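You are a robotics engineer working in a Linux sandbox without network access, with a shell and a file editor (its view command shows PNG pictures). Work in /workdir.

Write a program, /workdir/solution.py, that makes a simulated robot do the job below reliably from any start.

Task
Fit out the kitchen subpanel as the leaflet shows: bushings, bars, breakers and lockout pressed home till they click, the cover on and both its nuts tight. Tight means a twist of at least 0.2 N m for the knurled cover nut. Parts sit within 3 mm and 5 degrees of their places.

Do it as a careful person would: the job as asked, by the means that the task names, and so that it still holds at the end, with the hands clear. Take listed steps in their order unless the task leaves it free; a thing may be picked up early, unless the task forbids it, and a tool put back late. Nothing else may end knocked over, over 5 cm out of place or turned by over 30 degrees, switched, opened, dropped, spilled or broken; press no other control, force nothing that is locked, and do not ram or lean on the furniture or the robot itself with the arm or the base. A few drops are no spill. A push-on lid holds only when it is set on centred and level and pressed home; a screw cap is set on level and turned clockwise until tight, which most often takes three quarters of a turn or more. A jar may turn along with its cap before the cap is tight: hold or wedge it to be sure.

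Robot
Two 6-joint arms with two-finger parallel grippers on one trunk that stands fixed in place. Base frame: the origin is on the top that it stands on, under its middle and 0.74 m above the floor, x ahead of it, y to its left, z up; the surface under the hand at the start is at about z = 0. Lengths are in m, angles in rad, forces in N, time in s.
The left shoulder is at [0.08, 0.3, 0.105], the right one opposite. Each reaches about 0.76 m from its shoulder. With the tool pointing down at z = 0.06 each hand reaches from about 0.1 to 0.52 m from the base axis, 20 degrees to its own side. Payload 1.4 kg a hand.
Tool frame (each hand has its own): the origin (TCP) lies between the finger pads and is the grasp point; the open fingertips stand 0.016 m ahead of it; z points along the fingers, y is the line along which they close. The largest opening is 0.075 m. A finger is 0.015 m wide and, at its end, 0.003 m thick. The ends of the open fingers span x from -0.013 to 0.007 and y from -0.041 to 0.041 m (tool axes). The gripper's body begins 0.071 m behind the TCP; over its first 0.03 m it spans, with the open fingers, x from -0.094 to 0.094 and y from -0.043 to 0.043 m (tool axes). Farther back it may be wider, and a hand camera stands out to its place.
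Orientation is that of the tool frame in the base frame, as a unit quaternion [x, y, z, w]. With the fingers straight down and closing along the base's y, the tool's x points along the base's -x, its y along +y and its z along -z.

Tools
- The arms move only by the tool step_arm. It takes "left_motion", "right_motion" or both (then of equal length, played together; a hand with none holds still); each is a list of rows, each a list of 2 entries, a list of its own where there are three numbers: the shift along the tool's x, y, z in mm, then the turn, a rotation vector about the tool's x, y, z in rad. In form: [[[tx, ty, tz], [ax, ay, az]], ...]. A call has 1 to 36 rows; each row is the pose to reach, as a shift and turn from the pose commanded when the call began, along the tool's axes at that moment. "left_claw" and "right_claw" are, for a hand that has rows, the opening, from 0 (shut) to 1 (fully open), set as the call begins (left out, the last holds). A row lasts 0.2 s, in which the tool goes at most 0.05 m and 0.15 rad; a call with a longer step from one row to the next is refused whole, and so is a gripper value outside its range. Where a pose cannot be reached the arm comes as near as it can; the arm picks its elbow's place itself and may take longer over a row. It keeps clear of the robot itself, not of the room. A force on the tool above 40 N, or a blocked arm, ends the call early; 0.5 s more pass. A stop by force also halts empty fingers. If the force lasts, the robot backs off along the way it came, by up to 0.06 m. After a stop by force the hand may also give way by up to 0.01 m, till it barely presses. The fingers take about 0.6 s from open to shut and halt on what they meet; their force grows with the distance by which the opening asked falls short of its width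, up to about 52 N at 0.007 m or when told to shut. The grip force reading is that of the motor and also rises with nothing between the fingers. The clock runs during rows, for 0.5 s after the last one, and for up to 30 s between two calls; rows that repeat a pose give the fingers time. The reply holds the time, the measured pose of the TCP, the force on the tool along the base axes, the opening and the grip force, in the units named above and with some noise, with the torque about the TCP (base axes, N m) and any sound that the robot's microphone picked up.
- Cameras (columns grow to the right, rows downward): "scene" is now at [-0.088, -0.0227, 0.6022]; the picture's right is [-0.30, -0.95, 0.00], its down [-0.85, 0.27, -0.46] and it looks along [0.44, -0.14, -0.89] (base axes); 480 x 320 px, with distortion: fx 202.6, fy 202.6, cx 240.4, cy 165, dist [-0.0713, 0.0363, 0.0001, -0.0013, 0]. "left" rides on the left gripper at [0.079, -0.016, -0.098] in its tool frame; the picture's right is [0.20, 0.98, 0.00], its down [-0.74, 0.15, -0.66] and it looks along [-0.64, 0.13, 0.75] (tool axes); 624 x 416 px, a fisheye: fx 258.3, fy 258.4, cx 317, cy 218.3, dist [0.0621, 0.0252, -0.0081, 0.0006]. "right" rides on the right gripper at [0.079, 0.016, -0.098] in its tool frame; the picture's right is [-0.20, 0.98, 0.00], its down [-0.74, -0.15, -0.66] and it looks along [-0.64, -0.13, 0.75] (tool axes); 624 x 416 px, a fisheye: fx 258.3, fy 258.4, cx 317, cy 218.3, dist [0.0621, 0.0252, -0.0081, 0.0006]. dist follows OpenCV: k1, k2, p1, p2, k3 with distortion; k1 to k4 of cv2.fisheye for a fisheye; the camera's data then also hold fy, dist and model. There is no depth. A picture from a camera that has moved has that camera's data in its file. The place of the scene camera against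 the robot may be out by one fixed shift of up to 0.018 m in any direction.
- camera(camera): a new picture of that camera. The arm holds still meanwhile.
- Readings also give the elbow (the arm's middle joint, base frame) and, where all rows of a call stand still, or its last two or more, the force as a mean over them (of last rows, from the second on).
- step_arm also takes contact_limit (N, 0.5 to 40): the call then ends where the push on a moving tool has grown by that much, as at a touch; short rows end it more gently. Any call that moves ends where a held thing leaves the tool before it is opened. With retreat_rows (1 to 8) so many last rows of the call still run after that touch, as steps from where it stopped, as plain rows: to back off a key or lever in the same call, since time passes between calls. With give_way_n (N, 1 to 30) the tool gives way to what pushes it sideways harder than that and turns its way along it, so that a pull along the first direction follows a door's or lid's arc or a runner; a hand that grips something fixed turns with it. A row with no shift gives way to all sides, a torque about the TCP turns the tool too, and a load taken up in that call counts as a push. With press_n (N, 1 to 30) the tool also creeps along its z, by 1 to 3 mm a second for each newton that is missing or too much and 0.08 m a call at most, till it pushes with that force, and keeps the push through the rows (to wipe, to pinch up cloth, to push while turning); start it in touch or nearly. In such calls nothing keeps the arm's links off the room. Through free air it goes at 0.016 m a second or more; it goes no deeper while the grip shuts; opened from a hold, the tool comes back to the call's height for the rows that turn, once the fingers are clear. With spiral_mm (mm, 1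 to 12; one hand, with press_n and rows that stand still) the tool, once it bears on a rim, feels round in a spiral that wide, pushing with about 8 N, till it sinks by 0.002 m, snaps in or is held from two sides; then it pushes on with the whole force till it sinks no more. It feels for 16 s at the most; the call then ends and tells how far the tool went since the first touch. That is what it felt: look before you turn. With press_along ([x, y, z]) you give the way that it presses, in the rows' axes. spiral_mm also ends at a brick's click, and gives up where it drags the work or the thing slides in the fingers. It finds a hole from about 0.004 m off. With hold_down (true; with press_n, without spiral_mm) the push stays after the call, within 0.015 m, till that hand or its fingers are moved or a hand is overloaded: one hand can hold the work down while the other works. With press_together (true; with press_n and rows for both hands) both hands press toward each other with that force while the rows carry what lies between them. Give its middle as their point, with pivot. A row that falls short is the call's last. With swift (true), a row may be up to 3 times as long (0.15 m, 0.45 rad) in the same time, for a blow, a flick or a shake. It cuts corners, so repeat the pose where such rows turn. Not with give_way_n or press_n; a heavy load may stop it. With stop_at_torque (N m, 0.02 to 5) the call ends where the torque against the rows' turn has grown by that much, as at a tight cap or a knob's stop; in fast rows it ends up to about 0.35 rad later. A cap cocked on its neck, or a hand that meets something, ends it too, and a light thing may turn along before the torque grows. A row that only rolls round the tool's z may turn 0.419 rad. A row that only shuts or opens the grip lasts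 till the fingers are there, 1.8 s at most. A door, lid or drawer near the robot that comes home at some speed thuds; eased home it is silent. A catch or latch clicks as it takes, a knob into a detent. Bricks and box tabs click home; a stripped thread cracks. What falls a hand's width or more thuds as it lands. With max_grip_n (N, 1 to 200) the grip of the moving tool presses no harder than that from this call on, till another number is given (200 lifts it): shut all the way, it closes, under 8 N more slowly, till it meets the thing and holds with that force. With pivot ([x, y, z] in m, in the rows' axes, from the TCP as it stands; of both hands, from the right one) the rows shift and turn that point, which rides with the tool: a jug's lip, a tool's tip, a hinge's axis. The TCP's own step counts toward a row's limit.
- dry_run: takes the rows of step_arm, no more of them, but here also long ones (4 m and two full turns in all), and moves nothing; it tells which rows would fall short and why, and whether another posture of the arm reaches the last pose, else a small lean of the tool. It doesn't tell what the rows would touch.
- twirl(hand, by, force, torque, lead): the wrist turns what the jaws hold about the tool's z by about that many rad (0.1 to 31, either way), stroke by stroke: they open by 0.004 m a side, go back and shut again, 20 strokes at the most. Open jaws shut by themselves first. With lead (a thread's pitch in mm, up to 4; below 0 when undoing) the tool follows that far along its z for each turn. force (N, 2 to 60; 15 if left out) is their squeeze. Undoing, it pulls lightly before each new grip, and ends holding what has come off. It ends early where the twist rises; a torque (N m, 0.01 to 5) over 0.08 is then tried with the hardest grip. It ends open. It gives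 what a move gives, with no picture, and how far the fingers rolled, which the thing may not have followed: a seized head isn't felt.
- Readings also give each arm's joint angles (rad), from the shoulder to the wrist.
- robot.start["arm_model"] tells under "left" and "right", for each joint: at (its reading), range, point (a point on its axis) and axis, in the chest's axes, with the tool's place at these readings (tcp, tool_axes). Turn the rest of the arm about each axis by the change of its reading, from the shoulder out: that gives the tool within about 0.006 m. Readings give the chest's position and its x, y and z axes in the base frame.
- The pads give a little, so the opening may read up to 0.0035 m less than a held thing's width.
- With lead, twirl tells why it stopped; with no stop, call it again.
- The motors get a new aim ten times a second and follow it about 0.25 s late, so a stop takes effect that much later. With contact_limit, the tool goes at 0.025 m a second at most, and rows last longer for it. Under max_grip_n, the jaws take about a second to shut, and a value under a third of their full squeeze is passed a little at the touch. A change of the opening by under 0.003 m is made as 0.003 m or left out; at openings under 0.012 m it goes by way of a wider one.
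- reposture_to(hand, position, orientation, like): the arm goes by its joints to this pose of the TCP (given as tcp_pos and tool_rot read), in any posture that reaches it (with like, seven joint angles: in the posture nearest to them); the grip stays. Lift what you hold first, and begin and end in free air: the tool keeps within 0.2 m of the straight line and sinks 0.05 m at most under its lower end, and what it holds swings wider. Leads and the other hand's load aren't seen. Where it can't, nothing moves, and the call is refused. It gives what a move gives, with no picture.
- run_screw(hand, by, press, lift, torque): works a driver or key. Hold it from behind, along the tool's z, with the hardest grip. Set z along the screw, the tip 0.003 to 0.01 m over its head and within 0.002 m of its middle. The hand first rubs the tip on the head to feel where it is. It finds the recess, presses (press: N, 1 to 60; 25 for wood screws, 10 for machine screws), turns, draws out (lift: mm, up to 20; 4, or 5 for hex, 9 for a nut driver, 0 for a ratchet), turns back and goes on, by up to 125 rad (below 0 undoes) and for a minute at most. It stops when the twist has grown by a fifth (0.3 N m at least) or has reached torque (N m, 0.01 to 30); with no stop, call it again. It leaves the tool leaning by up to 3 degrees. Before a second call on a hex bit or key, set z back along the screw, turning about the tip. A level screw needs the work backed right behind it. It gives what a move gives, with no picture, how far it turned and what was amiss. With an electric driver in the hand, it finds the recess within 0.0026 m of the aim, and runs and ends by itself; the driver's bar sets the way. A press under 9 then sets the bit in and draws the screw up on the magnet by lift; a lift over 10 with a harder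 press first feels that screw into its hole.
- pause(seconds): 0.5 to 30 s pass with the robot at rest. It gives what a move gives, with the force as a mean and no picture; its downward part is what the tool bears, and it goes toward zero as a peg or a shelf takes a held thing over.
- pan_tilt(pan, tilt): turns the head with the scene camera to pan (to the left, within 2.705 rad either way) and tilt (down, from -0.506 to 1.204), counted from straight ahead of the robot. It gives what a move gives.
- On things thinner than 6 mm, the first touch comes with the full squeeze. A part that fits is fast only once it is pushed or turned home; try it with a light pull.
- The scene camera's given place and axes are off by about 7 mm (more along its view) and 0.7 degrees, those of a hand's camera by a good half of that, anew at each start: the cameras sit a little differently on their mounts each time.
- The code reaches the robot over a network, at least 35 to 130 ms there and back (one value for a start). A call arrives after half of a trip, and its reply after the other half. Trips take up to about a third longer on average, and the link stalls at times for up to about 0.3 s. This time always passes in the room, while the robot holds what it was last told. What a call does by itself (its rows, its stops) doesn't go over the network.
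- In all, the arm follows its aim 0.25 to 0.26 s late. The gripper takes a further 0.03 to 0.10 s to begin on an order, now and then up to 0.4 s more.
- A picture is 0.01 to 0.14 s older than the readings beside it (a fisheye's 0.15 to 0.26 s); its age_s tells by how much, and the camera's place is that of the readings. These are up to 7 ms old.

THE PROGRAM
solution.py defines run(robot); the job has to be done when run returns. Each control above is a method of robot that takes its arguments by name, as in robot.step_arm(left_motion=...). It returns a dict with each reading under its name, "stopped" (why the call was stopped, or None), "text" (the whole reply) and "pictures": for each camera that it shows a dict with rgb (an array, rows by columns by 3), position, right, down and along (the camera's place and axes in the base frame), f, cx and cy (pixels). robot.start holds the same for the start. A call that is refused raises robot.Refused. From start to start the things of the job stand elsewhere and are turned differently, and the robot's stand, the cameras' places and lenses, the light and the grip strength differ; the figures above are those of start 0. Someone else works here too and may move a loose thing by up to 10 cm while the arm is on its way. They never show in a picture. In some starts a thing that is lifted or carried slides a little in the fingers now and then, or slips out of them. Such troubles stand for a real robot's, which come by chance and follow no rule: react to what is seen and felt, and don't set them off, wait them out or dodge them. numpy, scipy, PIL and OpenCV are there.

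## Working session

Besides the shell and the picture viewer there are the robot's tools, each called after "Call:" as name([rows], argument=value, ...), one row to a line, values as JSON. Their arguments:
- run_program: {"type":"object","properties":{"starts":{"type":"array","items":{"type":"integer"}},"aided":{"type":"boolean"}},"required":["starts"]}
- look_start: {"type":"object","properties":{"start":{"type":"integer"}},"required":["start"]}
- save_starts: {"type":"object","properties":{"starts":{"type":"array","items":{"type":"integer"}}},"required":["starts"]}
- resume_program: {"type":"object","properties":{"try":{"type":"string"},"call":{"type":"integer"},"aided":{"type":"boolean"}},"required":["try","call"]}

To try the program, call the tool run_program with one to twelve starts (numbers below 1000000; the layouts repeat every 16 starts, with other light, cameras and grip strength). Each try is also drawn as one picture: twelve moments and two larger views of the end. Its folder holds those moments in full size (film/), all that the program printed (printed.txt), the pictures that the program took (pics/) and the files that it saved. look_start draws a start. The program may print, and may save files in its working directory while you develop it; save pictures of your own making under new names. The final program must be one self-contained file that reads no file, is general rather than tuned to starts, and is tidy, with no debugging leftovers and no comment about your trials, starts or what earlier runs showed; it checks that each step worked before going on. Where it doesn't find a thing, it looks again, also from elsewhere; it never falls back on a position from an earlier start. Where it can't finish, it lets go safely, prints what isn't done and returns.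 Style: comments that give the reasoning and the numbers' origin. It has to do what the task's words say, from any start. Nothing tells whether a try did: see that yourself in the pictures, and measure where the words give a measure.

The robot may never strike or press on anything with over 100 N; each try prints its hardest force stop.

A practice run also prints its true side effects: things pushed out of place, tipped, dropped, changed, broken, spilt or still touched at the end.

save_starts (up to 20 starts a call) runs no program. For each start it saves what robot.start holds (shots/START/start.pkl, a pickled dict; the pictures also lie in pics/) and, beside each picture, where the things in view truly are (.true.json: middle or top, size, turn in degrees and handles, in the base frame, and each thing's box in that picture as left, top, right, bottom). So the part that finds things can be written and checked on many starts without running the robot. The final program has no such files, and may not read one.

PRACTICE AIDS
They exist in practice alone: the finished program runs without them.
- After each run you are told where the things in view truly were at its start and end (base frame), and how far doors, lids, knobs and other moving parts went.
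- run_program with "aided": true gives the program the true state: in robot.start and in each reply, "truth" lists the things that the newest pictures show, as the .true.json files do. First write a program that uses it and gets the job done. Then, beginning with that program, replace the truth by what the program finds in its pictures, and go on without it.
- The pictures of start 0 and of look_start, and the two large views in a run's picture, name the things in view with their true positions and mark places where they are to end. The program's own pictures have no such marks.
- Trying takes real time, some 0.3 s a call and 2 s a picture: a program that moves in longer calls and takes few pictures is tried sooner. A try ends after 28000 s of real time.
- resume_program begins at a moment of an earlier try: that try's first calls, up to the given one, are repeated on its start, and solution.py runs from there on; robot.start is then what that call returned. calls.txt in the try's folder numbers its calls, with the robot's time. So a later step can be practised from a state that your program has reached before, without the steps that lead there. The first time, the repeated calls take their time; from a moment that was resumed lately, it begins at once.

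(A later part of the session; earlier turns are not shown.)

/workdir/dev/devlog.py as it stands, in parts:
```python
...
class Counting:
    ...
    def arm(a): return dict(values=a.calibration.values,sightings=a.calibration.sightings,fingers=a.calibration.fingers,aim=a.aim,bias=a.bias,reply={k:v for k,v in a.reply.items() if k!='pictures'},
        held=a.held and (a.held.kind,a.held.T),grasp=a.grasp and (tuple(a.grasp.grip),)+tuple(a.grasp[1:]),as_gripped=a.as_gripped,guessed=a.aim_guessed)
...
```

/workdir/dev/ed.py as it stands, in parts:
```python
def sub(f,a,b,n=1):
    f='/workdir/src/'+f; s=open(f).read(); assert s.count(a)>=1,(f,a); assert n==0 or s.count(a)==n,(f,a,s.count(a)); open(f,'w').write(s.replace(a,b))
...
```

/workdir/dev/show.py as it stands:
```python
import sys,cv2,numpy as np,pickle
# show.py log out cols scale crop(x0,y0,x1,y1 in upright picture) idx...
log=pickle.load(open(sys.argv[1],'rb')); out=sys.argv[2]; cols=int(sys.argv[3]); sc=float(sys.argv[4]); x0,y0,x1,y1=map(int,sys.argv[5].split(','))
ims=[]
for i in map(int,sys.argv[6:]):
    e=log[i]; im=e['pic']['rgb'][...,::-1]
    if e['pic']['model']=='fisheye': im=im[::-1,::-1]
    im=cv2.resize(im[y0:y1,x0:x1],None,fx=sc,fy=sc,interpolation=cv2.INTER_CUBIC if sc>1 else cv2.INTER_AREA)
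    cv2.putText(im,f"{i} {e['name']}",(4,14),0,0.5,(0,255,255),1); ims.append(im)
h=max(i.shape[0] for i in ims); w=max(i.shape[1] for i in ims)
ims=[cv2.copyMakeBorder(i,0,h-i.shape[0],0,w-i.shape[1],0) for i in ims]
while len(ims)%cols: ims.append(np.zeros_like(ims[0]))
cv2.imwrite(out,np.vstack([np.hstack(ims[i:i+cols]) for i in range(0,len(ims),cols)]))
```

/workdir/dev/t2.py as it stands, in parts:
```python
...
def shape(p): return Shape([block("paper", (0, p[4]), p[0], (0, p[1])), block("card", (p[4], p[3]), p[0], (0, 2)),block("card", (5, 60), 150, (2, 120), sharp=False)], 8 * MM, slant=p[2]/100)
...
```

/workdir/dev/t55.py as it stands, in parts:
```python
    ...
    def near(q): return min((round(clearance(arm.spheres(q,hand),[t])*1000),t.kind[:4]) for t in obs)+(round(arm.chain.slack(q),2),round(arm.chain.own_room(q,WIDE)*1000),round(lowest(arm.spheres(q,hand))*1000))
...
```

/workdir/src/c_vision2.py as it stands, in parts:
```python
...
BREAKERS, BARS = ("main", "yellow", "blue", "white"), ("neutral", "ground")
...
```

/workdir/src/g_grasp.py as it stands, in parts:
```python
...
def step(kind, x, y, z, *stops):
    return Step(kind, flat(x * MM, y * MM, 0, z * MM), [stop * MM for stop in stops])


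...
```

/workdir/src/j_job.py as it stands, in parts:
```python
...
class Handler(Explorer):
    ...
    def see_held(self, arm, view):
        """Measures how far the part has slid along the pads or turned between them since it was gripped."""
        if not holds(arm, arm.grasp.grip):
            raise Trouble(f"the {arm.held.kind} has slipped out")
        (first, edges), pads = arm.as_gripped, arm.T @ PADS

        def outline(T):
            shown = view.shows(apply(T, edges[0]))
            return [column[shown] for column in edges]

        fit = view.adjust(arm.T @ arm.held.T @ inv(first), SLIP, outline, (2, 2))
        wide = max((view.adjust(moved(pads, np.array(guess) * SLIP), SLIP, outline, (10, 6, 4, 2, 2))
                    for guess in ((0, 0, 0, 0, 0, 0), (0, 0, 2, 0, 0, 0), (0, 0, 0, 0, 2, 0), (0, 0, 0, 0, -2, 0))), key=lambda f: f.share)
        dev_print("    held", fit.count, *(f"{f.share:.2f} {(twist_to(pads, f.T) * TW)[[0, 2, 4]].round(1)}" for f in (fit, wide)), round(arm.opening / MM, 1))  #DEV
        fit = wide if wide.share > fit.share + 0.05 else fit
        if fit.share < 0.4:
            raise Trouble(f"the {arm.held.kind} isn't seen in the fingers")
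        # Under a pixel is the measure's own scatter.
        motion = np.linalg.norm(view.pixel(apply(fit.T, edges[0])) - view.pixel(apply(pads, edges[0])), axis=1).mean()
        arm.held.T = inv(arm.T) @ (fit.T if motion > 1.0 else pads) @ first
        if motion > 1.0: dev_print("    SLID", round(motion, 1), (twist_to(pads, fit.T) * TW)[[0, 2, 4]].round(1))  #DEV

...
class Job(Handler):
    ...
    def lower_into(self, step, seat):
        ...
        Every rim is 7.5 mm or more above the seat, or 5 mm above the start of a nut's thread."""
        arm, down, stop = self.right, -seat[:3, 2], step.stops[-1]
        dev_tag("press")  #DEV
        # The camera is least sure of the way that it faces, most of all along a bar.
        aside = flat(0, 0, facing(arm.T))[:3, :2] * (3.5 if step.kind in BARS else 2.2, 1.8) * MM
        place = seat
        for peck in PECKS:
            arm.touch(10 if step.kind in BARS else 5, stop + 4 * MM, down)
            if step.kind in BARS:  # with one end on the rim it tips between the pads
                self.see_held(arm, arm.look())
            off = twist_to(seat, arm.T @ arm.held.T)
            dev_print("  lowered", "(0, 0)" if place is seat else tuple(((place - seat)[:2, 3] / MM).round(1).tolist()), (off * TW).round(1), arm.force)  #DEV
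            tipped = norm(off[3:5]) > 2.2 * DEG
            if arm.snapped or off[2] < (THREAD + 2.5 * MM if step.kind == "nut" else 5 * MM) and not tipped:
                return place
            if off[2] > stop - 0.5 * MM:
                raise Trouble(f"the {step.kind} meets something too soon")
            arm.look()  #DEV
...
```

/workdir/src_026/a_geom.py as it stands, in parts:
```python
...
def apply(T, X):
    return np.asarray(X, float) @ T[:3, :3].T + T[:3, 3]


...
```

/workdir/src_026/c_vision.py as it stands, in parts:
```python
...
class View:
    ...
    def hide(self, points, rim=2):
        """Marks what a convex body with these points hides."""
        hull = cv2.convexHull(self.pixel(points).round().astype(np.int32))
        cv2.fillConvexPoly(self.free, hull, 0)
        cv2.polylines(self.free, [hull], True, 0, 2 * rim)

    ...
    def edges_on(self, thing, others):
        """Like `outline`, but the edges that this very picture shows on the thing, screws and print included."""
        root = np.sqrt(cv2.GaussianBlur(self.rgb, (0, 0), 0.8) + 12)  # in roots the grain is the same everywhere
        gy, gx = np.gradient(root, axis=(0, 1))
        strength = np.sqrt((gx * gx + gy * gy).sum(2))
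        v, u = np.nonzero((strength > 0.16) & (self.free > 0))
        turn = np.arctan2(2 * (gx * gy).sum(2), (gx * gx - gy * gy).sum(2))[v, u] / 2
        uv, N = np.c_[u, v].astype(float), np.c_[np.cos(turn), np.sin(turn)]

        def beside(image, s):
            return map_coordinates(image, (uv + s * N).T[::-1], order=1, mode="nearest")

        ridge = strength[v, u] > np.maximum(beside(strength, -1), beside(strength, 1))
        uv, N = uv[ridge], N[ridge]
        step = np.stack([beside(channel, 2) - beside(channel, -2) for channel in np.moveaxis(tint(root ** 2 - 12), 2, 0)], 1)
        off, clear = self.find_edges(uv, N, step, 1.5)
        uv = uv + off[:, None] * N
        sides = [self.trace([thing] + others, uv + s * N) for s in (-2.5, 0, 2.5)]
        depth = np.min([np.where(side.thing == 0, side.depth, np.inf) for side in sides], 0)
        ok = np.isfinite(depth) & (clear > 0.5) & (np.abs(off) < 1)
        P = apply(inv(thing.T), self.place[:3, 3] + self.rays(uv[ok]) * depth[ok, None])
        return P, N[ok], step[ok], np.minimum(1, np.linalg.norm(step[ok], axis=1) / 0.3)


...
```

```bash
cd /workdir && grep -n " p\(5[89]\|6[0-9]\) " runs/026_start210/dev.txt | grep -v "stopped in row\|ckpt\|  box " | cut -c1-170 | head -44; echo; grep -n " p\(3[5-9]\|4[0-1]\) " runs/026_start201/dev.txt | grep -v "stopped in row\|ckpt\|  box " | cut -c1-170;  echo; grep -n " p\(8[2-6]\) " runs/026_start201/dev.txt | grep -v "ckpt\|  box " | cut -c1-170
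```

```text
174:[405s p58 m181]   pick right ground 21 [ 1.6  0.6  1.   0.  -0.  -0.1] z -6.4 cost 1.4 lean 0.5 0.2 play 8.0 0
176:[414s p58 m187]   bench -0.3 [-7.2 -4.8 -1.2]
177:[418s p58 m192]   at grasp [2.4 1.6 4.6] [-6.8 -3.5 -1.4]
178:[420s p58 m193]   gripped 8.6 10.4 [2.5 1.7 4.5] [-5.6 -4.7 -0.4]
179:[420s p59 m193]     hold 0.56 123 [ 1.3  0.8 -0.2 -0.2 -0.1 -0. ]
180:[429s p60 m195]     held 753 0.74 [ 0.  -0.  -0.1] 0.74 [ 0.  -0.  -0.1] 8.6
182:[429s p60 m195]   align ground 14 [-2.7 -0.   0.7 -0.5  0.6 -0.2]
183:[430s p61 m196]     held 753 0.68 [-0.2  0.2 -0.2] 0.69 [-0.3  0.3 -0.3] 8.6
185:[430s p61 m196]   align ground 14 [ 0.   0.6 -0.5 -0.1  0.  -0.3]
188:[437s p62 m202]     held 752 0.44 [-0.4  0.1 -0.7] 0.59 [-0.1  0.1  4. ] 8.6
189:[437s p62 m202]     SLID 3.5 [-0.1  0.1  4. ]
190:[437s p62 m202]   lowered (0, 0) [ 0.9  0.1  6.3 -3.2 -1.  -0.4] [-0.5 -0.1  1.5]
191:[443s p63 m207]   note right None ['heard: snap']
193:[446s p64 m209]     held 740 0.40 [-0.4 -0.6  3.5] 0.40 [ 0.2 -1.5  3.3] 8.6
194:[446s p64 m209] TROUBLE the ground isn't seen in the fingers
196:[448s p65 m210]   note right None ['heard: pop']
197:[449s p66 m211]     held 742 0.54 [-0.7 -0.3  2.6] 0.50 [-0.4 -0.8  2.7] 8.6
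198:[449s p66 m211]     SLID 4.2 [-0.7 -0.3  2.6]
200:[449s p66 m211]   align ground 14 [-1.1  1.6  0.5  1.3 -0.9  0.2]
202:[455s p66 m216]   note right None ['heard: snap']
204:[457s p67 m218]     held 732 0.39 [-0.9 -0.1  1.9] 0.39 [-0.2  9.2  2.3] 8.6
205:[457s p67 m218] TROUBLE the ground isn't seen in the fingers
207:[459s p68 m219]   note right None ['heard: pop']
208:[459s p68 m219]   set down at [0.18 0.02 0.  ] up [0. 0. 1.] 0.44 [ 1.12  1.52 -1.95  0.93  0.27  0.33]
209:[468s p69 m220]     held 737 0.53 [-0.6 -0.3  2.6] 0.51 [-0.3 -0.8  2.8] 8.6
210:[468s p69 m220]     SLID 4.4 [-0.6 -0.3  2.6]
212:[476s p69 m224]   down [-1.7 -2.2  2.7 -0.1 -0.2  0.3] [-1.  -1.5  0.3]

113:[281s p35 m107]   pick right bushing 22 [-0.9  2.  -2.6  0.   0.   0. ] z -1.2 cost 2.97 lean 0.4 0.0 play 8.0 0
114:[285s p35 m111]   at grasp [ 0.3  0.5 -0.2] [-2.4  1.4  0.1]
115:[287s p35 m112]   gripped 28.4 29 [ 1.5  0.5 -0.1] [-1.  -0.1  0.9]
116:[287s p36 m112]     hold 0.0 0 [ 0.  0.  0.  0. -0. -0.]
117:[289s p37 m113]     hold 0.86 59 [-1.3  0.   1.  -0.   0.1  0. ]
118:[295s p37 m114]   note right None ["right hand out of reach, approached as far as the arm can: row 24 (row 24: the arm would meet the robot's body; short by 0.006 m a
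119:[295s p38 m114]     held 407 0.35 [-0.  -0.1  0.3] 0.37 [-0.2  0.1  0.5] 28.4
120:[295s p38 m114] TROUBLE the bushing isn't seen in the fingers
122:[298s p39 m116]   note right None ["right hand out of reach, approached as far as the arm can: row 4 (row 4: the arm would meet the robot's body; short by 0.003 m and
123:[298s p40 m116]     held 407 0.45 [ 0.2 -0.3  0.3] 0.45 [-0.3  0.3  0.1] 28.4
125:[298s p40 m116]   align bushing 16 [ 0.2 -1.4  7.  -0.3  0.1  0.3]
126:[300s p40 m117]   note right None ["right hand out of reach, approached as far as the arm can: row 2 (row 2: the arm would meet the robot's body; short by 0.008 m and
128:[303s p40 m121]   note right None ["right hand out of reach, approached as far as the arm can: row 1 (row 1: the arm would meet the robot's body; short by 0.0 m and 0
129:[304s p40 m122]   lowered (0, 0) [-0.6  0.6 17.1 -0.   0.1  0. ] [ 0.5 -2.1  1.7]
130:[304s p40 m122] TROUBLE the bushing meets something too soon
132:[306s p41 m123]   set down at [0.36 0.   0.  ] up [0. 0. 1.] 0.52 [ 0.81  1.16 -1.47  0.72 -0.12 -0.27]

272:[679s p82 m315]     held 763 0.77 [ 0.1 -0.2 -0. ] 0.77 [ 0.1 -0.2  0. ] 11.2
274:[679s p82 m315]   align blue 16 [-0.6  0.5 -0.2 -0.1  0.   0. ]
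276:[685s p82 m319]   note right stopped in row 3 (right hand): the force on the tool changed by as much as was asked; the commanded pose now lies on the row's line, as f
277:[685s p82 m319]   lowered (0, 0) [-0.2 -0.2  1.   0.1 -0.1  0. ] [-2.1 -0.3  0.4]
278:[687s p82 m320]   press 14 [-10.6  -0.6  73.4] [ 2.4  0.8 17. ] 11.2
279:[689s p82 m321]   press 21 [-11.9  -0.8  72.7] [ 1.7  0.4 21.5] 11.2
280:[691s p82 m322]   press 30 [-13.7  -1.4  69.8] [ 3.2  0.3 28.8] 11.2
281:[693s p82 m323]   nudge [-13.9  -1.2  68.5] [ 3.7  0.9 30.8]
282:[694s p82 m324]   nudge [-14.1  -1.2  67.4] [ 4.8  0.7 33.9]
283:[696s p82 m325]   nudge [-14.3  -1.3  67.2] [ 1.5  0.6 34. ]
284:[697s p82 m326]   note right None ['heard: snap']
285:[698s p82 m327]   note right stopped in row 2 (right hand): the force on the tool changed by as much as was asked; the commanded pose now lies on the row's line, as f
287:[702s p83 m329]   check 0.93 129 [-0.1  1.1  0.3  1.   0.   0.6]
288:[702s p83 m329]   DONE blue in place 1
289:[702s p83 m329] ===== 9 white cpu 199
291:[707s p84 m330]     see yellow 0.04 0.88 43 0.17 [-0.1  4.8 -2.7  1.5  0.1  1. ]
292:[707s p84 m330]   pick right white 34 [ 0.   4.4  0.4 -0.   0.   1. ] z -0.1 cost 0.5 lean 0.1 0.0 play 3.5 -9
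293:[720s p84 m342]   note right stopped in row 3 (right hand): the force on the tool changed by as much as was asked; the commanded pose now lies on the row's line, as f
294:[720s p84 m342]   at grasp [ 2.6 -2.4 12.3] [-5.2  4.4 -2.7]
295:[722s p84 m343]   gripped 0.0 11.4 [ 1.3 -1.9 12.6] [-4.   4.1 -1. ]
296:[726s p84 m345] TROUBLE the fingers missed the white
298:[729s p86 m347]     see yellow 0.04 0.85 38 0.19 [-0.1 -0.1 -1.1  0.5  0.3 -1.5]
```

```bash
cd /workdir/dev && cat > /tmp/p1.py <<'E'
from ed import *
sub('j_job.py','''        fit = wide if wide.share > fit.share + 0.05 else fit
        if fit.share < 0.4:
''','''        # By chance 0.2 of the edges find a match where they were, and 0.35 somewhere near.
        fit = wide if wide.share > max(fit.share + 0.05, 0.4) else fit
        if fit.share < 0.3:
''')
sub('j_job.py','''            if step.kind in BARS:  # with one end on the rim it tips between the pads
''','''            if step.kind in BARS and not arm.snapped:  # with one end on the rim it tips between the pads
''')
sub('c_vision.py','''        v, u = np.nonzero((strength > 0.16) & (self.free > 0))
''','''        around = copy.copy(self)
        around.free = np.ones_like(self.free)
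        around.hide(apply(thing.T, thing.shape.points), 5)
        v, u = np.nonzero((strength > 0.16) & (self.free > around.free))
''')
E
PYTHONPATH=. python /tmp/p1.py; sed -n 40,60p ../src/c_vision.py; cd ..; grep -n " p\(5[5-9]\|6[0-9]\|7[0-6]\) " runs/026_start206/dev.txt | grep -v "stopped in row\|ckpt\|  box " | cut -c1-190 | head -70; grep -o "ground bar middle[^;]*" runs/026_start206/printed.txt
```

```text
Fit = namedtuple("Fit", "T information share count")
Trace = namedtuple("Trace", "depth thing solid tint")


class View:
    """A picture, where its camera is believed to be, and which pixels the hand leaves free."""

    def __init__(self, pic, place):
        self.lens, self.place = Lens(pic), place
        self.rgb = pic["rgb"].astype(np.float32)
        self.light = tint(cv2.GaussianBlur(self.rgb, (0, 0), 0.8))[..., 0]
        self.free = np.ones(self.rgb.shape[:2], np.uint8)
        if self.lens.fisheye:  # its picture is a disc as wide as the frame
            self.free = cv2.circle(0 * self.free, self.lens.c.round().astype(int), self.lens.size[0] // 2 - 6, 1, -1)

    def pixel(self, X):
        return self.lens.pixel(apply(inv(self.place), X))

    def rays(self, uv):
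        return self.lens.ray(uv) @ self.place[:3, :3].T

172:[417s p55 m177]     hold 0.76 87 [ 1.3 -0.   0.   0.  -0.4 -0. ]
173:[419s p55 m178]   set down at [0.18 0.02 0.  ] up [0. 0. 1.] 0.3 [-1.14  1.22 -1.54  0.32 -0.01  0.05]
174:[426s p56 m179]     held 724 0.70 [-0.2  0.3 -0.4] 0.70 [-0.2  0.3 -0.4] 8.8
176:[434s p56 m183]   down [-0.6 -1.3 -1.  -0.2  0.5 -0.1] [ 1.3 -0.8  1.6]
177:[449s p58 m187]   pick right ground 77 [ 1.6 -3.7  3.7 -0.   0.   0.6] z 2.7 cost 0.29 lean 0.0 0.0 play 8.0 0
178:[451s p59 m188]     see ground -0.42 0.16 151 0.16 [-1.9 -2.2  5.2  0.8  0.  -1.5]
179:[451s p59 m188] TROUBLE the ground isn't where it was
181:[460s p62 m191] survey right [ 1.14  1.42 -1.31 -0.11 -0.02 -0.16] missing ['ground']
182:[462s p63 m192] survey right [ 1.12  1.2  -1.06  0.05 -0.04 -0.14] missing ['ground']
183:[465s p64 m193] survey right [ 1.11  1.13 -0.95 -0.09 -0.03  0.67] missing ['ground']
184:[471s p65 m194] survey right [-0.61  1.05 -0.82 -0.14 -0.02 -0.12] missing ['ground']
185:[473s p66 m195] survey right [-0.62  0.97 -0.79  0.22 -0.04 -0.11] missing ['ground']
186:[477s p67 m196] survey right [-1.09  1.52 -1.42 -0.1  -0.02  0.67] missing ['ground']
187:[484s p68 m197] survey right [ 1.1   0.85 -0.57  0.02 -0.04  0.68] missing ['ground']
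188:[487s p69 m198] survey right [ 1.01  2.04 -1.84 -0.13 -0.04 -0.27] missing ['ground']
189:[492s p70 m199]     see blue -0.18 0.92 40 0.4 [-10.4  12.8   6.6   0.1   0.   -5.8]
190:[492s p70 m199] survey right [ 0.34  0.87 -0.59  0.13 -0.03 -0.89] missing ['ground']
191:[500s p71 m201] survey left [ 0.28  1.35 -1.23 -0.12 -0.02  0.79] missing ['ground']
192:[503s p72 m202] survey left [ 0.02  0.92 -0.71  0.19  0.    0.  ] missing ['ground']
193:[507s p73 m203] survey left [ 0.26  1.85 -1.7  -0.14 -0.02  0.81] missing ['ground']
194:[507s p73 m203] TROUBLE no ground is to be seen
196:[517s p76 m206] survey left [-0.73  1.42 -1.31 -0.11 -0.02  0.02] missing ['ground']
```

```bash
cd /workdir/dev && sed -n 196,206p ../runs/026_start206/dev.txt | cut -c1-170; python show.py ../runs/026_start206/log.pkl ../tmp/a.png 3 0.8 0,0,624,416 57 58 59 60 61 62 63 68 75
```

```text
[517s p76 m206] survey left [-0.73  1.42 -1.31 -0.11 -0.02  0.02] missing ['ground']
[519s p77 m207] survey left [-0.97  1.43 -1.31 -0.11 -0.02  0.02] missing ['ground']
[521s p78 m208]     new ground [ 0.118  0.032 -0.002] 30 up [-0.  0.  1.] -1.6
[521s p78 m208] survey left [-1.18  1.8  -1.71  0.21 -0.01  0.79] missing []
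[533s p79 m210]   pick right ground 77 [-0.3 -3.5  5.5 -0.  -0.  -0.1] z 3.9 cost 0.28 lean 0.0 0.0 play 8.0 0
[536s p80 m211]   pick right ground 21 [-0.3 -0.3 -0.6  0.  -0.  -0.3] z 3.3 cost 0.28 lean 0.0 0.0 play 8.0 0
[546s p80 m218]   note right stopped in row 2 (right hand): the force on the tool changed by as much as was asked; the commanded pose now lies on the row's line, as far a
[546s p80 m218]   bench -0.6 [ 0.3 -1.8  1.3]
[548s p80 m219]   at grasp [ 0.5  0.2 -0.9] [-0.1 -0.6 -2.6]
[550s p80 m220]   gripped 8.8 10.4 [-1.   0.5 -0.5] [ 1.   3.3 -0.4]
[550s p81 m220]     hold 0.66 82 [-0.6 -0.1  0.2  0.2  0.  -0.2]
```

View /workdir/tmp/a.png

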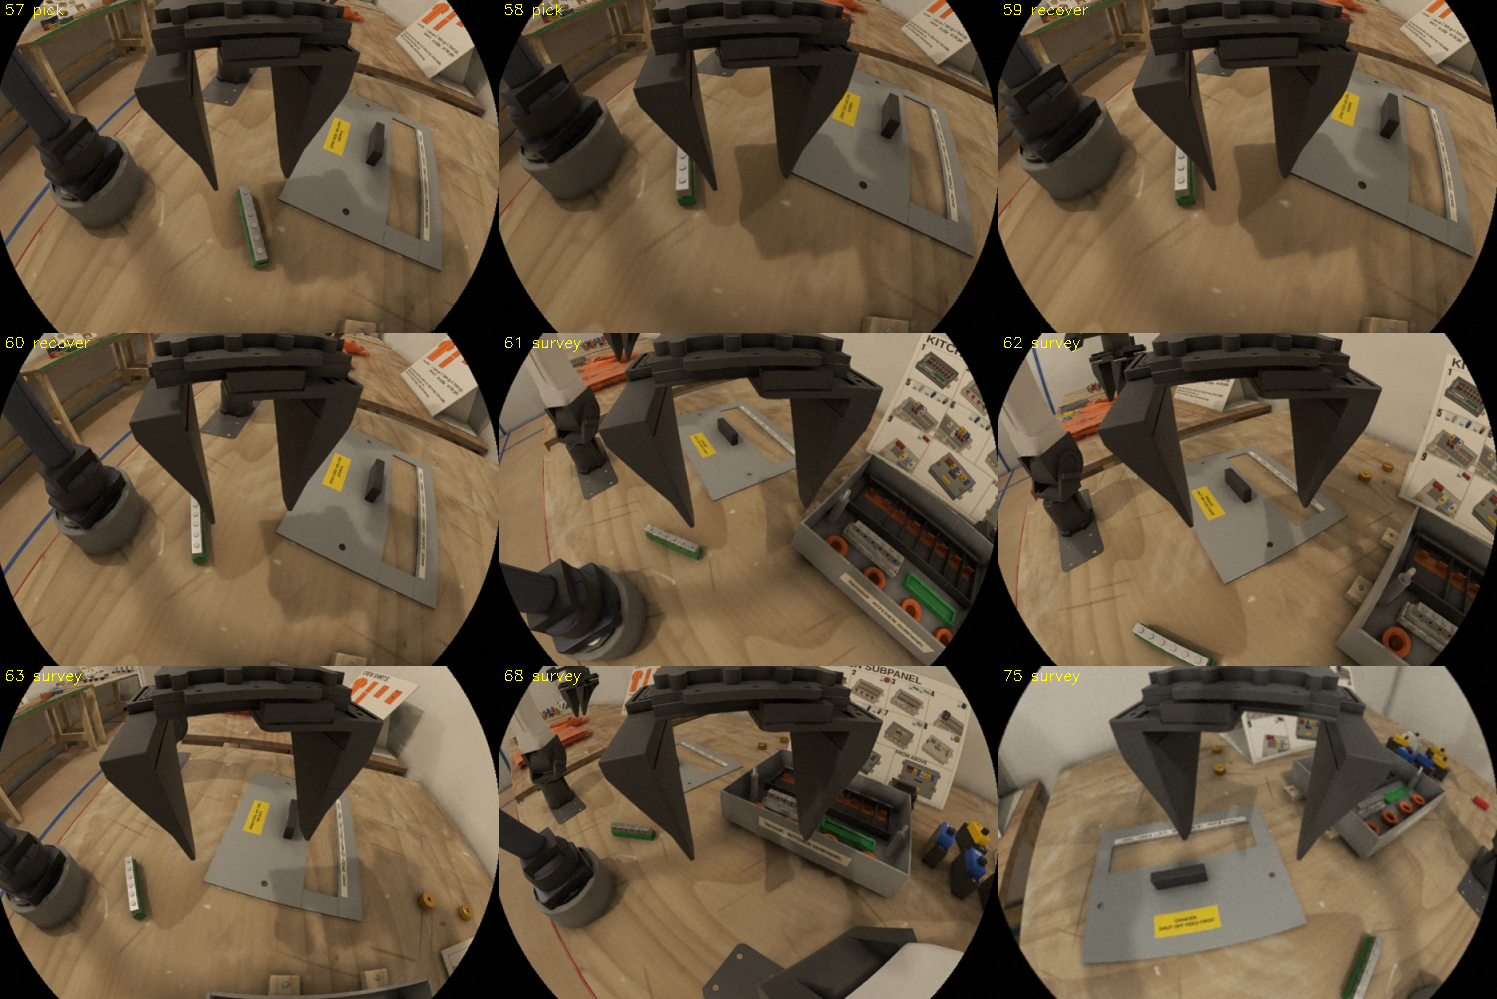

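```bash
cd /workdir && cat src/c_vision2.py
```

```text
# ----------------------------------------------------------------------------
# Finding: patches of a thing's colour give places to try; there its whole
# colouring is matched for a rough pose, which the edge fit then has to confirm.
# ----------------------------------------------------------------------------

BENCH = np.array([(0.0, -0.8), (0.75, 0.48)])  # the bench top ahead of the robot: least and greatest x, y

# For each kind: the colour that gives it away, that patch's middle and width (mm), the angle after
# which it looks the same (degrees), and how far its middle may be from where the patch seems to be.
Mark = namedtuple("Mark", "colour middle width period span")
MARKS = dict(box=Mark("green", (-30, -52, 22), 30, 360, 30), cover=Mark("label", (-68, 0, 3), 30, 360, 24),
             bushing=Mark("orange", (0, 0, 16), 26, 0, 9), nut=Mark("brass", (0, 0, 9), 22, 0, 9),
             neutral=Mark("white", (0, 0, 10), 14, 180, 33), ground=Mark("green", (0, 0, 8), 14, 180, 33),
             lockout=Mark("red", (0, 0, 14), 20, 180, 21), main=Mark("black", (0, 0, 40), 50, 360, 30),
             yellow=Mark("yellow", (0, 0, 51), 24, 360, 21), blue=Mark("blue", (0, 0, 51), 24, 360, 21),
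             white=Mark("white", (0, 0, 40), 28, 360, 30))
BREAKERS, BARS = ("main", "yellow", "blue", "white"), ("neutral", "ground")
# How a fallen part may lean on something: by these angles (rad) toward its own x, and toward its own y.
LEANING = dict(bushing=((0.45, 2.5), ()), nut=((0.45, 0.9), ()), cover=((0.22, -0.22), (0.2, -0.2)), lockout=((0.7,), (0.4, 0.9)),
               **dict.fromkeys(BARS, ((0.7, 2.3), (0.25, 0.55))),
               **dict.fromkeys(BREAKERS, ((0.35, 0.8, -0.35, -0.8), (0.5, 0.8, 1.1, -0.5, -0.8, -1.1))))
FEW = 28  # fewer edge points than this can't tell whether a thing is there


def grid(xs, ys):
    return np.stack(np.meshgrid(xs, ys, indexing="ij"), -1).reshape(-1, 2)


def on_bench(xy):
    return ((xy >= BENCH[0]) & (xy <= BENCH[1])).all(-1)


def overlap(thing, others):
    """Whether the thing's core, or the foot under it, lies where another thing already is."""
    core = apply(thing.T, thing.shape.middle + np.outer((-0.6, -0.3, 0, 0.3, 0.6), thing.shape.half * (1, 1, 0))) + UP * 4 * MM
    foot = core[:0] if thing.kind == "cover" else core * (1, 1, 0)  # the cover is wide enough to lean over other things
    return any(other.distance(np.vstack([core, foot + UP * max(other.foot + MM, thing.foot + 4 * MM * (thing.foot > 9 * MM))])).min()
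               < (15 if other.kind == "leaflet" else 2) * MM for other in others)


def touches(thing, others, within):
    return any(a.distance(apply(b.T, b.shape.points)).min() < within for other in others for a, b in ((other, thing), (thing, other))
               if norm(other.middle - thing.middle) < other.shape.radius + thing.shape.radius)


def same_places(kind, T):
    """The poses that a part may have at the place T."""
    period = MARKS[kind].period or 15
    return [T @ flat(0, 0, yaw * DEG) for yaw in range(0, 360, period)]


def nearest_rest(kind, T):
    """The pose T in the axes that suit its nearest way to lie, and that way's entry in RESTS."""
    places = same_places(kind, T) if MARKS[kind].period else [T @ flat(0, 0, math.atan2(T[2, 1], T[2, 0]) * (abs(T[2, 2]) < 0.99))]
    return max(((S, *rest) for S in places for rest in RESTS[kind]), key=lambda option: round(option[0][2, :3] @ option[1], 6))


def settled(kind, T):
    """A part's fitted pose, levelled if it is within 8 degrees of one of its ways to lie."""
    (T, up, _), middle = nearest_rest(kind, T), pose(SHAPES[kind].middle)
    return T @ middle @ pose(R=turn_onto(up, T[2, :3])) @ inv(middle) if T[2, :3] @ up > 0.99 else T


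def across(middle, way):
    return np.array([[np.add(middle, (0, y, 0)) + np.multiply(way, s) for s in np.linspace(-7.2, 7.2, 15)] for y in np.linspace(-17, 17, 9)]) * MM


# Upside down, a bushing or a lockout has nearly the same outline, but shows a dark groove where it should be plain.
# For each face that tells: its normal, lines across it, whether it has a groove, and the depth in log brightness
# that lies midway between what plain and grooved faces show.
TELLING = dict(bushing=[(UP, np.array([np.linspace((7, 0, 21.3), (14.3, 0, 21.3), 12) @ rot(UP * a * DEG) for a in range(0, 360, 20)]) * MM, False, 0.033)],
               lockout=[(UP * s, across((0, 0, 10 + 10 * s), (1, 0, 0)), s < 0, 0.18) for s in (1, -1)]
               + [((s, 0, 0), across((8 * s, 0, 10), UP), False, 0.18) for s in (1, -1)])


class Finder:
    """Looks for things in one view.  After an upset they needn't stand upright, nor on the bench."""

    def __init__(self, view, upset=False):
        self.view, self.upset, self.maps = view, upset, {}
        # Brightness and colour cast differ from picture to picture; the bench's wood is the standard.
        rgb = cv2.GaussianBlur(view.rgb, (0, 0), 0.7)
        spots = np.c_[grid(*np.linspace(*BENCH, 90).T), np.zeros(90 * 90)]
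        u, v = view.pixel(spots[view.shows(spots)]).round().astype(int).T
        wood = rgb[v, u][np.linalg.norm((tint(rgb[v, u]) - tint(COLOURS["wood"]))[:, 1:], axis=1) < 0.22]
        self.tint = tint(rgb * (np.divide(COLOURS["wood"], np.median(wood, axis=0)) if len(wood) > 50 else 1))

    def likeness(self, colour):
        """From 0 to 1 for each pixel: how well it passes for that material, lit or in shade.
        Saturation changes with the light far more than hue does."""
        if colour not in self.maps:
            level, a, b = tint(COLOURS[colour])
            strength = math.hypot(a, b)
            light, x, y = np.moveaxis(self.tint, -1, 0)
            # Darker white would be grey; the lockout's hollow is in deep shade.
            darkest = level - dict(white=0.3, paper=0.3, red=1.5).get(colour, 0.6)
            brightest = level + (0.75 if colour == "black" and self.upset else 0.3)  # a fallen breaker's side mirrors the lamps
            off = ((light - np.clip(light, darkest, brightest)) / 0.12) ** 2 \
                + (((a * x + b * y) / strength - strength) / (0.05 + 0.19 * strength)) ** 2 \
                + ((a * y - b * x) / strength / (0.05 + 0.06 * strength)) ** 2
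            self.maps[colour] = np.float32(1 / (1 + (off / 3) ** 2))
        return self.maps[colour]

    def evidence(self, colour, X):
        """For each point: up to 1 where it shows in that colour, down to -1 where bare wood shows, 0 if hidden."""
        if ("evidence", colour) not in self.maps:
            own = self.likeness(colour)
            wood = self.likeness("wood")
            self.maps["evidence", colour] = (own - 0.3 * (1 - own) - 0.7 * wood * (1 - own)) * self.view.free
        uv = self.view.pixel(X).astype(np.float32)
        return cv2.remap(self.maps["evidence", colour], uv, None, cv2.INTER_LINEAR, borderValue=0)

    def patches(self, kind, others, most=6, within=np.inf):
        """Middles of the clearest patches of the kind's colour that none of the other things explains."""
        mark, cell = MARKS[kind], 4 * MM
        xs, ys = (np.arange(a, b, cell) for a, b in BENCH.T)
        X = np.c_[grid(xs, ys), np.full(len(xs) * len(ys), mark.middle[2] * MM)]
        level = np.zeros(len(X), np.float32)
        eye = self.view.place[:3, 3]
        possible = np.linalg.norm(X - eye, axis=1) < within
        if mark.colour == "white":  # beyond the bench there is wall, as pale as a part
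            possible &= on_bench((eye + (X - eye) * eye[2] / (eye[2] - X[0, 2]))[:, :2] - (0, 0.02))
        for other in others * (mark.colour == "black"):  # an arm's shoulder is as dark as the main breaker
            possible &= (other.kind != "pedestal") | (np.linalg.norm((X - other.T[:3, 3])[:, :2], axis=1) > 0.18)
        seen = np.flatnonzero(self.view.shows(X) & possible)
        uv = self.view.pixel(X[seen])
        u, v = uv.round().astype(int).T
        level[seen] = self.likeness(mark.colour)[v, u] * (1 - 0.7 * self.likeness("wood")[v, u])
        coloured = level[seen] > 0.15
        if coloured.any():
            explained = self.view.trace(others, uv[coloured]).thing >= 0
            if self.upset:  # only what has about the same colour explains a patch, give or take some pixels
                explained = np.any([np.linalg.norm((self.view.trace(others, uv[coloured] + d).tint - tint(COLOURS[mark.colour])) * (0.4, 1, 1), axis=1) < 0.4
                                    for d in grid((-4, 0, 4), (-4, 0, 4))], axis=0) & explained
            level[seen[coloured]] *= ~explained
        level = cv2.GaussianBlur(level.reshape(len(xs), len(ys)), (0, 0), 0.35 * mark.width * MM / cell).ravel()
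        found = []
        while len(found) < most and level.max() > 0.17:
            found.append(X[level.argmax()])
            level[np.linalg.norm(X - found[-1], axis=1) < (mark.span + mark.width / 2) * MM] = 0
        return found

    def pattern(self, thing, others):
        """Points on the thing's visible skin and just outside its outline, in its own axes, by colour."""
        view, eye = self.view, self.view.place[:3, 3]
        uv = view.pixel(apply(thing.T, thing.shape.points))
        cell = max(1.0, np.sqrt(np.ptp(uv, axis=0).prod() / (3000 if thing.shape.radius > 0.1 else 350)))
        us, vs = (np.arange(a - 2.5 * cell, b + 2.5 * cell, cell) for a, b in zip(uv.min(0), uv.max(0)))
        uv = grid(us, vs)
        hits, clear = view.trace([thing] + others, uv), view.trace([thing], uv).thing < 0
        skin = hits.thing == 0
        ring = clear & (hits.thing < 0) & (cv2.dilate(np.uint8(skin).reshape(len(us), -1), np.ones((5, 5))).ravel() > 0)
        depth = np.where(skin, hits.depth, norm(thing.middle - eye))
        P = apply(inv(thing.T), eye + view.rays(uv) * depth[:, None])
        colours = np.array([s.colour for s in thing.shape.solids])[hits.solid * skin]
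        return {c: P[skin & (colours == c)] for c in set(colours[skin])}, P[ring]

    def match(self, thing, others, shifts):
        """How well the thing's colouring fits at each level shift of its pose, from -1 to 1."""
        (skin, ring), key = self.pattern(thing, others), MARKS[thing.kind].colour
        if not skin:
            return np.full(len(shifts), -1.0)
        total, weights = 0, 0
        for colour, P in skin.items():  # a small patch of its own colour tells more than its size
            weight = np.sqrt(len(P)) * (2 if colour == key else 1)
            total += weight * self.evidence(colour, apply(thing.T, P[::1 + len(P) // 150]) + shifts[:, None]).mean(1)
            weights += weight
        if len(ring) == 0:
            return total / weights
        spill = self.evidence(key, apply(thing.T, ring[::1 + len(ring) // 150]) + shifts[:, None])
        return total / weights - np.maximum(spill, 0).mean(1)

    def poses_at(self, kind, patch, others, turns=None, rest=np.eye(4)):
        """The likeliest poses, each with its match, of a thing that lies like `rest` with its mark in line with that patch."""
        mark, eye = MARKS[kind], self.view.place[:3, 3]
        spot, period = apply(rest, np.array(mark.middle) * MM), mark.period if abs(rest[2, 2]) > 0.99 else 360
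        patch = eye + (patch - eye) * (spot[2] - eye[2]) / (patch[2] - eye[2])
        steps = np.linspace(-1, 1, 11) * mark.span * MM
        shifts = np.c_[grid(steps, steps), np.zeros(len(steps) ** 2)]
        found = []
        for yaw in np.arange(-period / 2, period / 2 + 1e-3 * (not period), 12) * DEG if turns is None else turns:
            T = flat(*(patch - rot(UP * yaw) @ spot)[:2], yaw) @ rest
            scores = self.match(Thing(kind, T), others, shifts)
            found.append((scores.max(), yaw, shifted(T, shifts[scores.argmax()])))
        best = []
        for score, yaw, T in sorted(found, key=lambda f: -f[0]):
            if all(abs(wrap(yaw - other, (period or 360) * DEG)) > 20 * DEG for _, other, _ in best):
                best.append((score, yaw, T))
        return [(score, T) for score, _, T in best[:3] if score > best[0][0] - 0.15]

    def confirm(self, kind, T, others, reaches=(7, 5, 3, 2, 2)):
        """Fits the edges from a rough pose.  Returns a mark out of 1 for edges and colouring, and the fit."""
        thing = Thing(kind, T)
        spread = spread_of(6, 3, 8 if thing.tipped or thing.foot > 12 * MM else 1, 10)
        fit = self.view.fit(thing, others, spread_for(T, spread), reaches)
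        match = self.match(Thing(kind, fit.T), others, np.zeros((1, 3)))[0] if fit.count >= FEW else 0.0
        return (2 * fit.share + match) / 3 * np.clip(match / 0.25, 0, 1), fit

    def belied(self, kind, T, others):
        """From 0 to 1: how plainly the face that is seen most squarely isn't the one that it should be."""
        sight = unit(self.view.place[:3, 3] - apply(T, SHAPES[kind].middle)) @ T[:3, :3]
        normal, lines, grooved, depth = max(TELLING[kind], key=lambda face: sight @ face[0])
        X = apply(T, lines.reshape(-1, 3))
        uv = self.view.pixel(X)
        shown = self.view.shows(X) & (self.view.trace([Thing(kind, T)] + others, uv).thing == 0)
        light = map_coordinates(self.view.light, uv.T[::-1], order=1, mode="nearest").reshape(len(lines), -1)[shown.reshape(len(lines), -1).all(1)]
        if sight @ normal < 0.45 or len(light) < 4:
            return 0.0
        banks = np.minimum(np.maximum.accumulate(light, 1), np.maximum.accumulate(light[:, ::-1], 1)[:, ::-1])
        groove = np.clip((np.median((banks - light).max(1)) / depth - 0.7) / 0.6, 0, 1)
        return 1 - groove if grooved else groove

    def doubt(self, kind, T, others):
        """What to take off a pose's mark.  Most parts land upright, all but the nearly square lockout;
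        few stay aslant, none with nothing to lean on, and none is sunk in the bench or in another thing."""
        if not self.upset or kind not in RESTS:
            return 0.0
        thing, (T, up, turns) = Thing(kind, T), nearest_rest(kind, T)
        aslant = 0 if T[2, :3] @ up > 0.97 else 0.04 if touches(thing, others, 4 * MM) else 0.15
        sunk = 0.02 * max(0, -thing.foot / MM - 5) + 0.15 * overlap(thing, others)
        return (0.02 if kind == "lockout" else 0.05) * turns + aslant + sunk + 0.25 * (kind in TELLING and self.belied(kind, T, others))

    def best_of(self, kind, poses, others):
        """The best of several rough poses.  Shadows mislead the rough pose of a fallen part, so the best three get a wider try."""
        tried = sorted(((self.confirm(kind, T, others), T) for T in poses), key=lambda t: -t[0][0])
        wider = [self.confirm(kind, T, others, (14, 10, 7, 5, 3, 2, 2)) for (mark, _), T in tried[:3] if self.upset and mark > 0.35]
        return max([first for first, _ in tried] + wider, key=lambda t: t[0] - self.doubt(kind, t[1].T, others), default=(0.0, None))

    def best_at(self, kind, patch, others):
        """The best pose of a part whose mark is in line with that patch.  After an upset it may lie in any way on
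        whatever is under it; failing that, it may lean on something, or lie on the box's rim or in one of its holes."""
        def best_lying(ups, grounds):
            found = [self.poses_at(kind, patch, others, rest=raised(laid(kind, turn_onto(up, UP)), z)) for up in ups for z in grounds]
            least = max(0.05, max(poses[0][0] for poses in found) - 0.3)
            return self.best_of(kind, [T for poses in found for match, T in poses[:2 if self.upset else 3] if match > least], others)

        def worth(tried):
            return tried[0] - self.doubt(kind, tried[1].T, others) if tried[1] else -1

        if not self.upset:
            return best_lying([UP], [0])
        eye, ups = self.view.place[:3, 3], [up for up, _ in RESTS[kind]]
        hit = self.view.trace(others, self.view.pixel(patch[None]))
        ground = max(0, eye[2] + hit.depth[0] * unit(patch - eye)[2])
        tried = [best_lying(ups, [ground])]
        if -1 < worth(tried[0]) < 0.8:
            toward_x, toward_y = LEANING[kind]
            leaning = [(math.sin(a), 0, math.cos(a)) for a in toward_x] + [(0, math.sin(a), math.cos(a)) for a in toward_y]
            grounds = [z * MM for z in (0, FLOOR - 10.5, RIM) if abs(z * MM - ground) > 4 * MM and others[0].distance(patch[None]) < 0.06]
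            tried += [best_lying(leaning, [z]) for z in {0, ground}] + [best_lying(ups, [z]) for z in grounds]
        return max(tried, key=worth)

    def face(self, thing, others):
        """A breaker's ends differ only by its handle and screw, so the evidence of views is added up."""
        if thing.kind in BREAKERS and thing.facing < 0.25:
            (mark, fit), (turned, other) = (self.confirm(thing.kind, thing.T @ flat(0, 0, a), others) for a in (0, np.pi))
            thing.facing += (mark - turned) * min(1.0, fit.count / 200) ** 2
            if thing.facing < 0:
                thing.T, thing.facing = other.T, -thing.facing

    def refind(self, thing, others):
        """Whether a known thing is there (above 0) or gone (below 0), and its fit.  From one posture to the next it
        seems to move some mm.  In shade its colours may fail to match, so many good edges will do alone."""
        def surety(tried):
            mark, fit = tried
            return max(min(mark - 0.42, fit.share - 0.45), (fit.share - 0.72) if fit.count >= 45 else -1)

        kind, best = thing.kind, self.confirm(thing.kind, thing.T, others)
        patch = apply(thing.T, np.array(MARKS[kind].middle) * MM)
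        if surety(best) < 0.2:
            turns = np.array([-12, 0, 12] if MARKS[kind].period or thing.tipped else [0]) * DEG
            poses = self.poses_at(kind, patch, others, turns, raised(thing.T, -thing.foot * (thing.foot < 9 * MM)))
            best = max([best] + [self.confirm(kind, T, others) for _, T in poses], key=surety)
        doubt = self.doubt(kind, best[1].T, others)
        if thing.unsure or doubt > 0.2:
            mark, fit = other = self.best_at(kind, patch, others)
            if fit and surety(other) > 0:
                alike = kind == "lockout" and abs(fit.T[:3, 2] @ best[1].T[:3, 2]) > 0.9  # only its hollow can tell these apart
                best = other if mark - self.doubt(kind, fit.T, others) - best[0] + doubt > (0.12 if alike else 0.02) else best
        return surety(best), best[1]

    def search(self, kind, others, within):
        """The parts of that kind that show, the best first.  They lie on the bench or on the box, the first of the other things."""
        # In the many ways that it may have fallen, a pale part fits a scrap of paper too, but with under 85 edge points.
        found, least = [], 85 if self.upset and MARKS[kind].colour in ("white", "black") else 45
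        for patch in self.patches(kind, others, within=within):
            things = [thing for _, thing in found]
            if self.view.trace(things, self.view.pixel(patch[None]) + grid((-3, 3), (-3, 3))).thing.max() >= 0:
                continue
            mark, fit = self.best_at(kind, patch, others + things)
            if mark > 0.56 and fit.count >= least and not overlap(thing := Thing(kind, fit.T), others + things) \
                    and mark - self.doubt(kind, fit.T, others) > 0.5 and (abs(thing.foot) < 12 * MM or touches(thing, others[:1], 6 * MM)):
                found.append((mark, thing))
        return [thing for _, thing in sorted(found, key=lambda f: -f[0])]

    def leaflet(self, box):
        """The leaflet stands behind the box: its pale lower margin, with wood before and beside it."""
        slant = SHAPES["leaflet"].lean
        edge = [(0, y, z) for y in np.linspace(-0.2, 0.2, 30) for z in (0.003, 0.009)]
        sides = [(0, y, z) for y in (-0.207, -0.2, 0.2, 0.207) for z in np.linspace(0.01, 0.25, 14)]
        around = [(x, y, 0) for y in np.linspace(-0.22, 0.22, 30) for x in (-0.006, -0.018)]
        around += [(0, y, z) for y in (-0.23, -0.217, 0.217, 0.23) for z in np.linspace(0.0, 0.1, 12)]
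        places = apply(box.T, np.c_[grid(np.arange(0.11, 0.31, 0.005), np.arange(-0.2, 0.12, 0.006)), np.zeros(40 * 54)])
        hidden = copy.copy(self.view)
        hidden.free = self.view.free.copy()
        hidden.hide(apply(box.T, box.shape.points), 1)
        paper = (self.likeness("paper") * (self.tint[..., 0] > tint(COLOURS["wood"])[0]) - self.likeness("wood")) * hidden.free
        best = (-np.inf, None)
        for yaw in yaw_of(box.T) + np.arange(-25, 26, 2.5) * DEG:
            inner, outer = (cv2.remap(paper, self.view.pixel(np.array(P) @ slant @ rot(UP * yaw).T + places[:, None])
                                      .astype(np.float32), None, cv2.INTER_LINEAR).mean(1) for P in (edge + sides, around))
            k = (inner - outer).argmax()
            best = max(best, (inner[k] - outer[k], flat(*places[k, :2], yaw)), key=lambda b: b[0])
        return best
```

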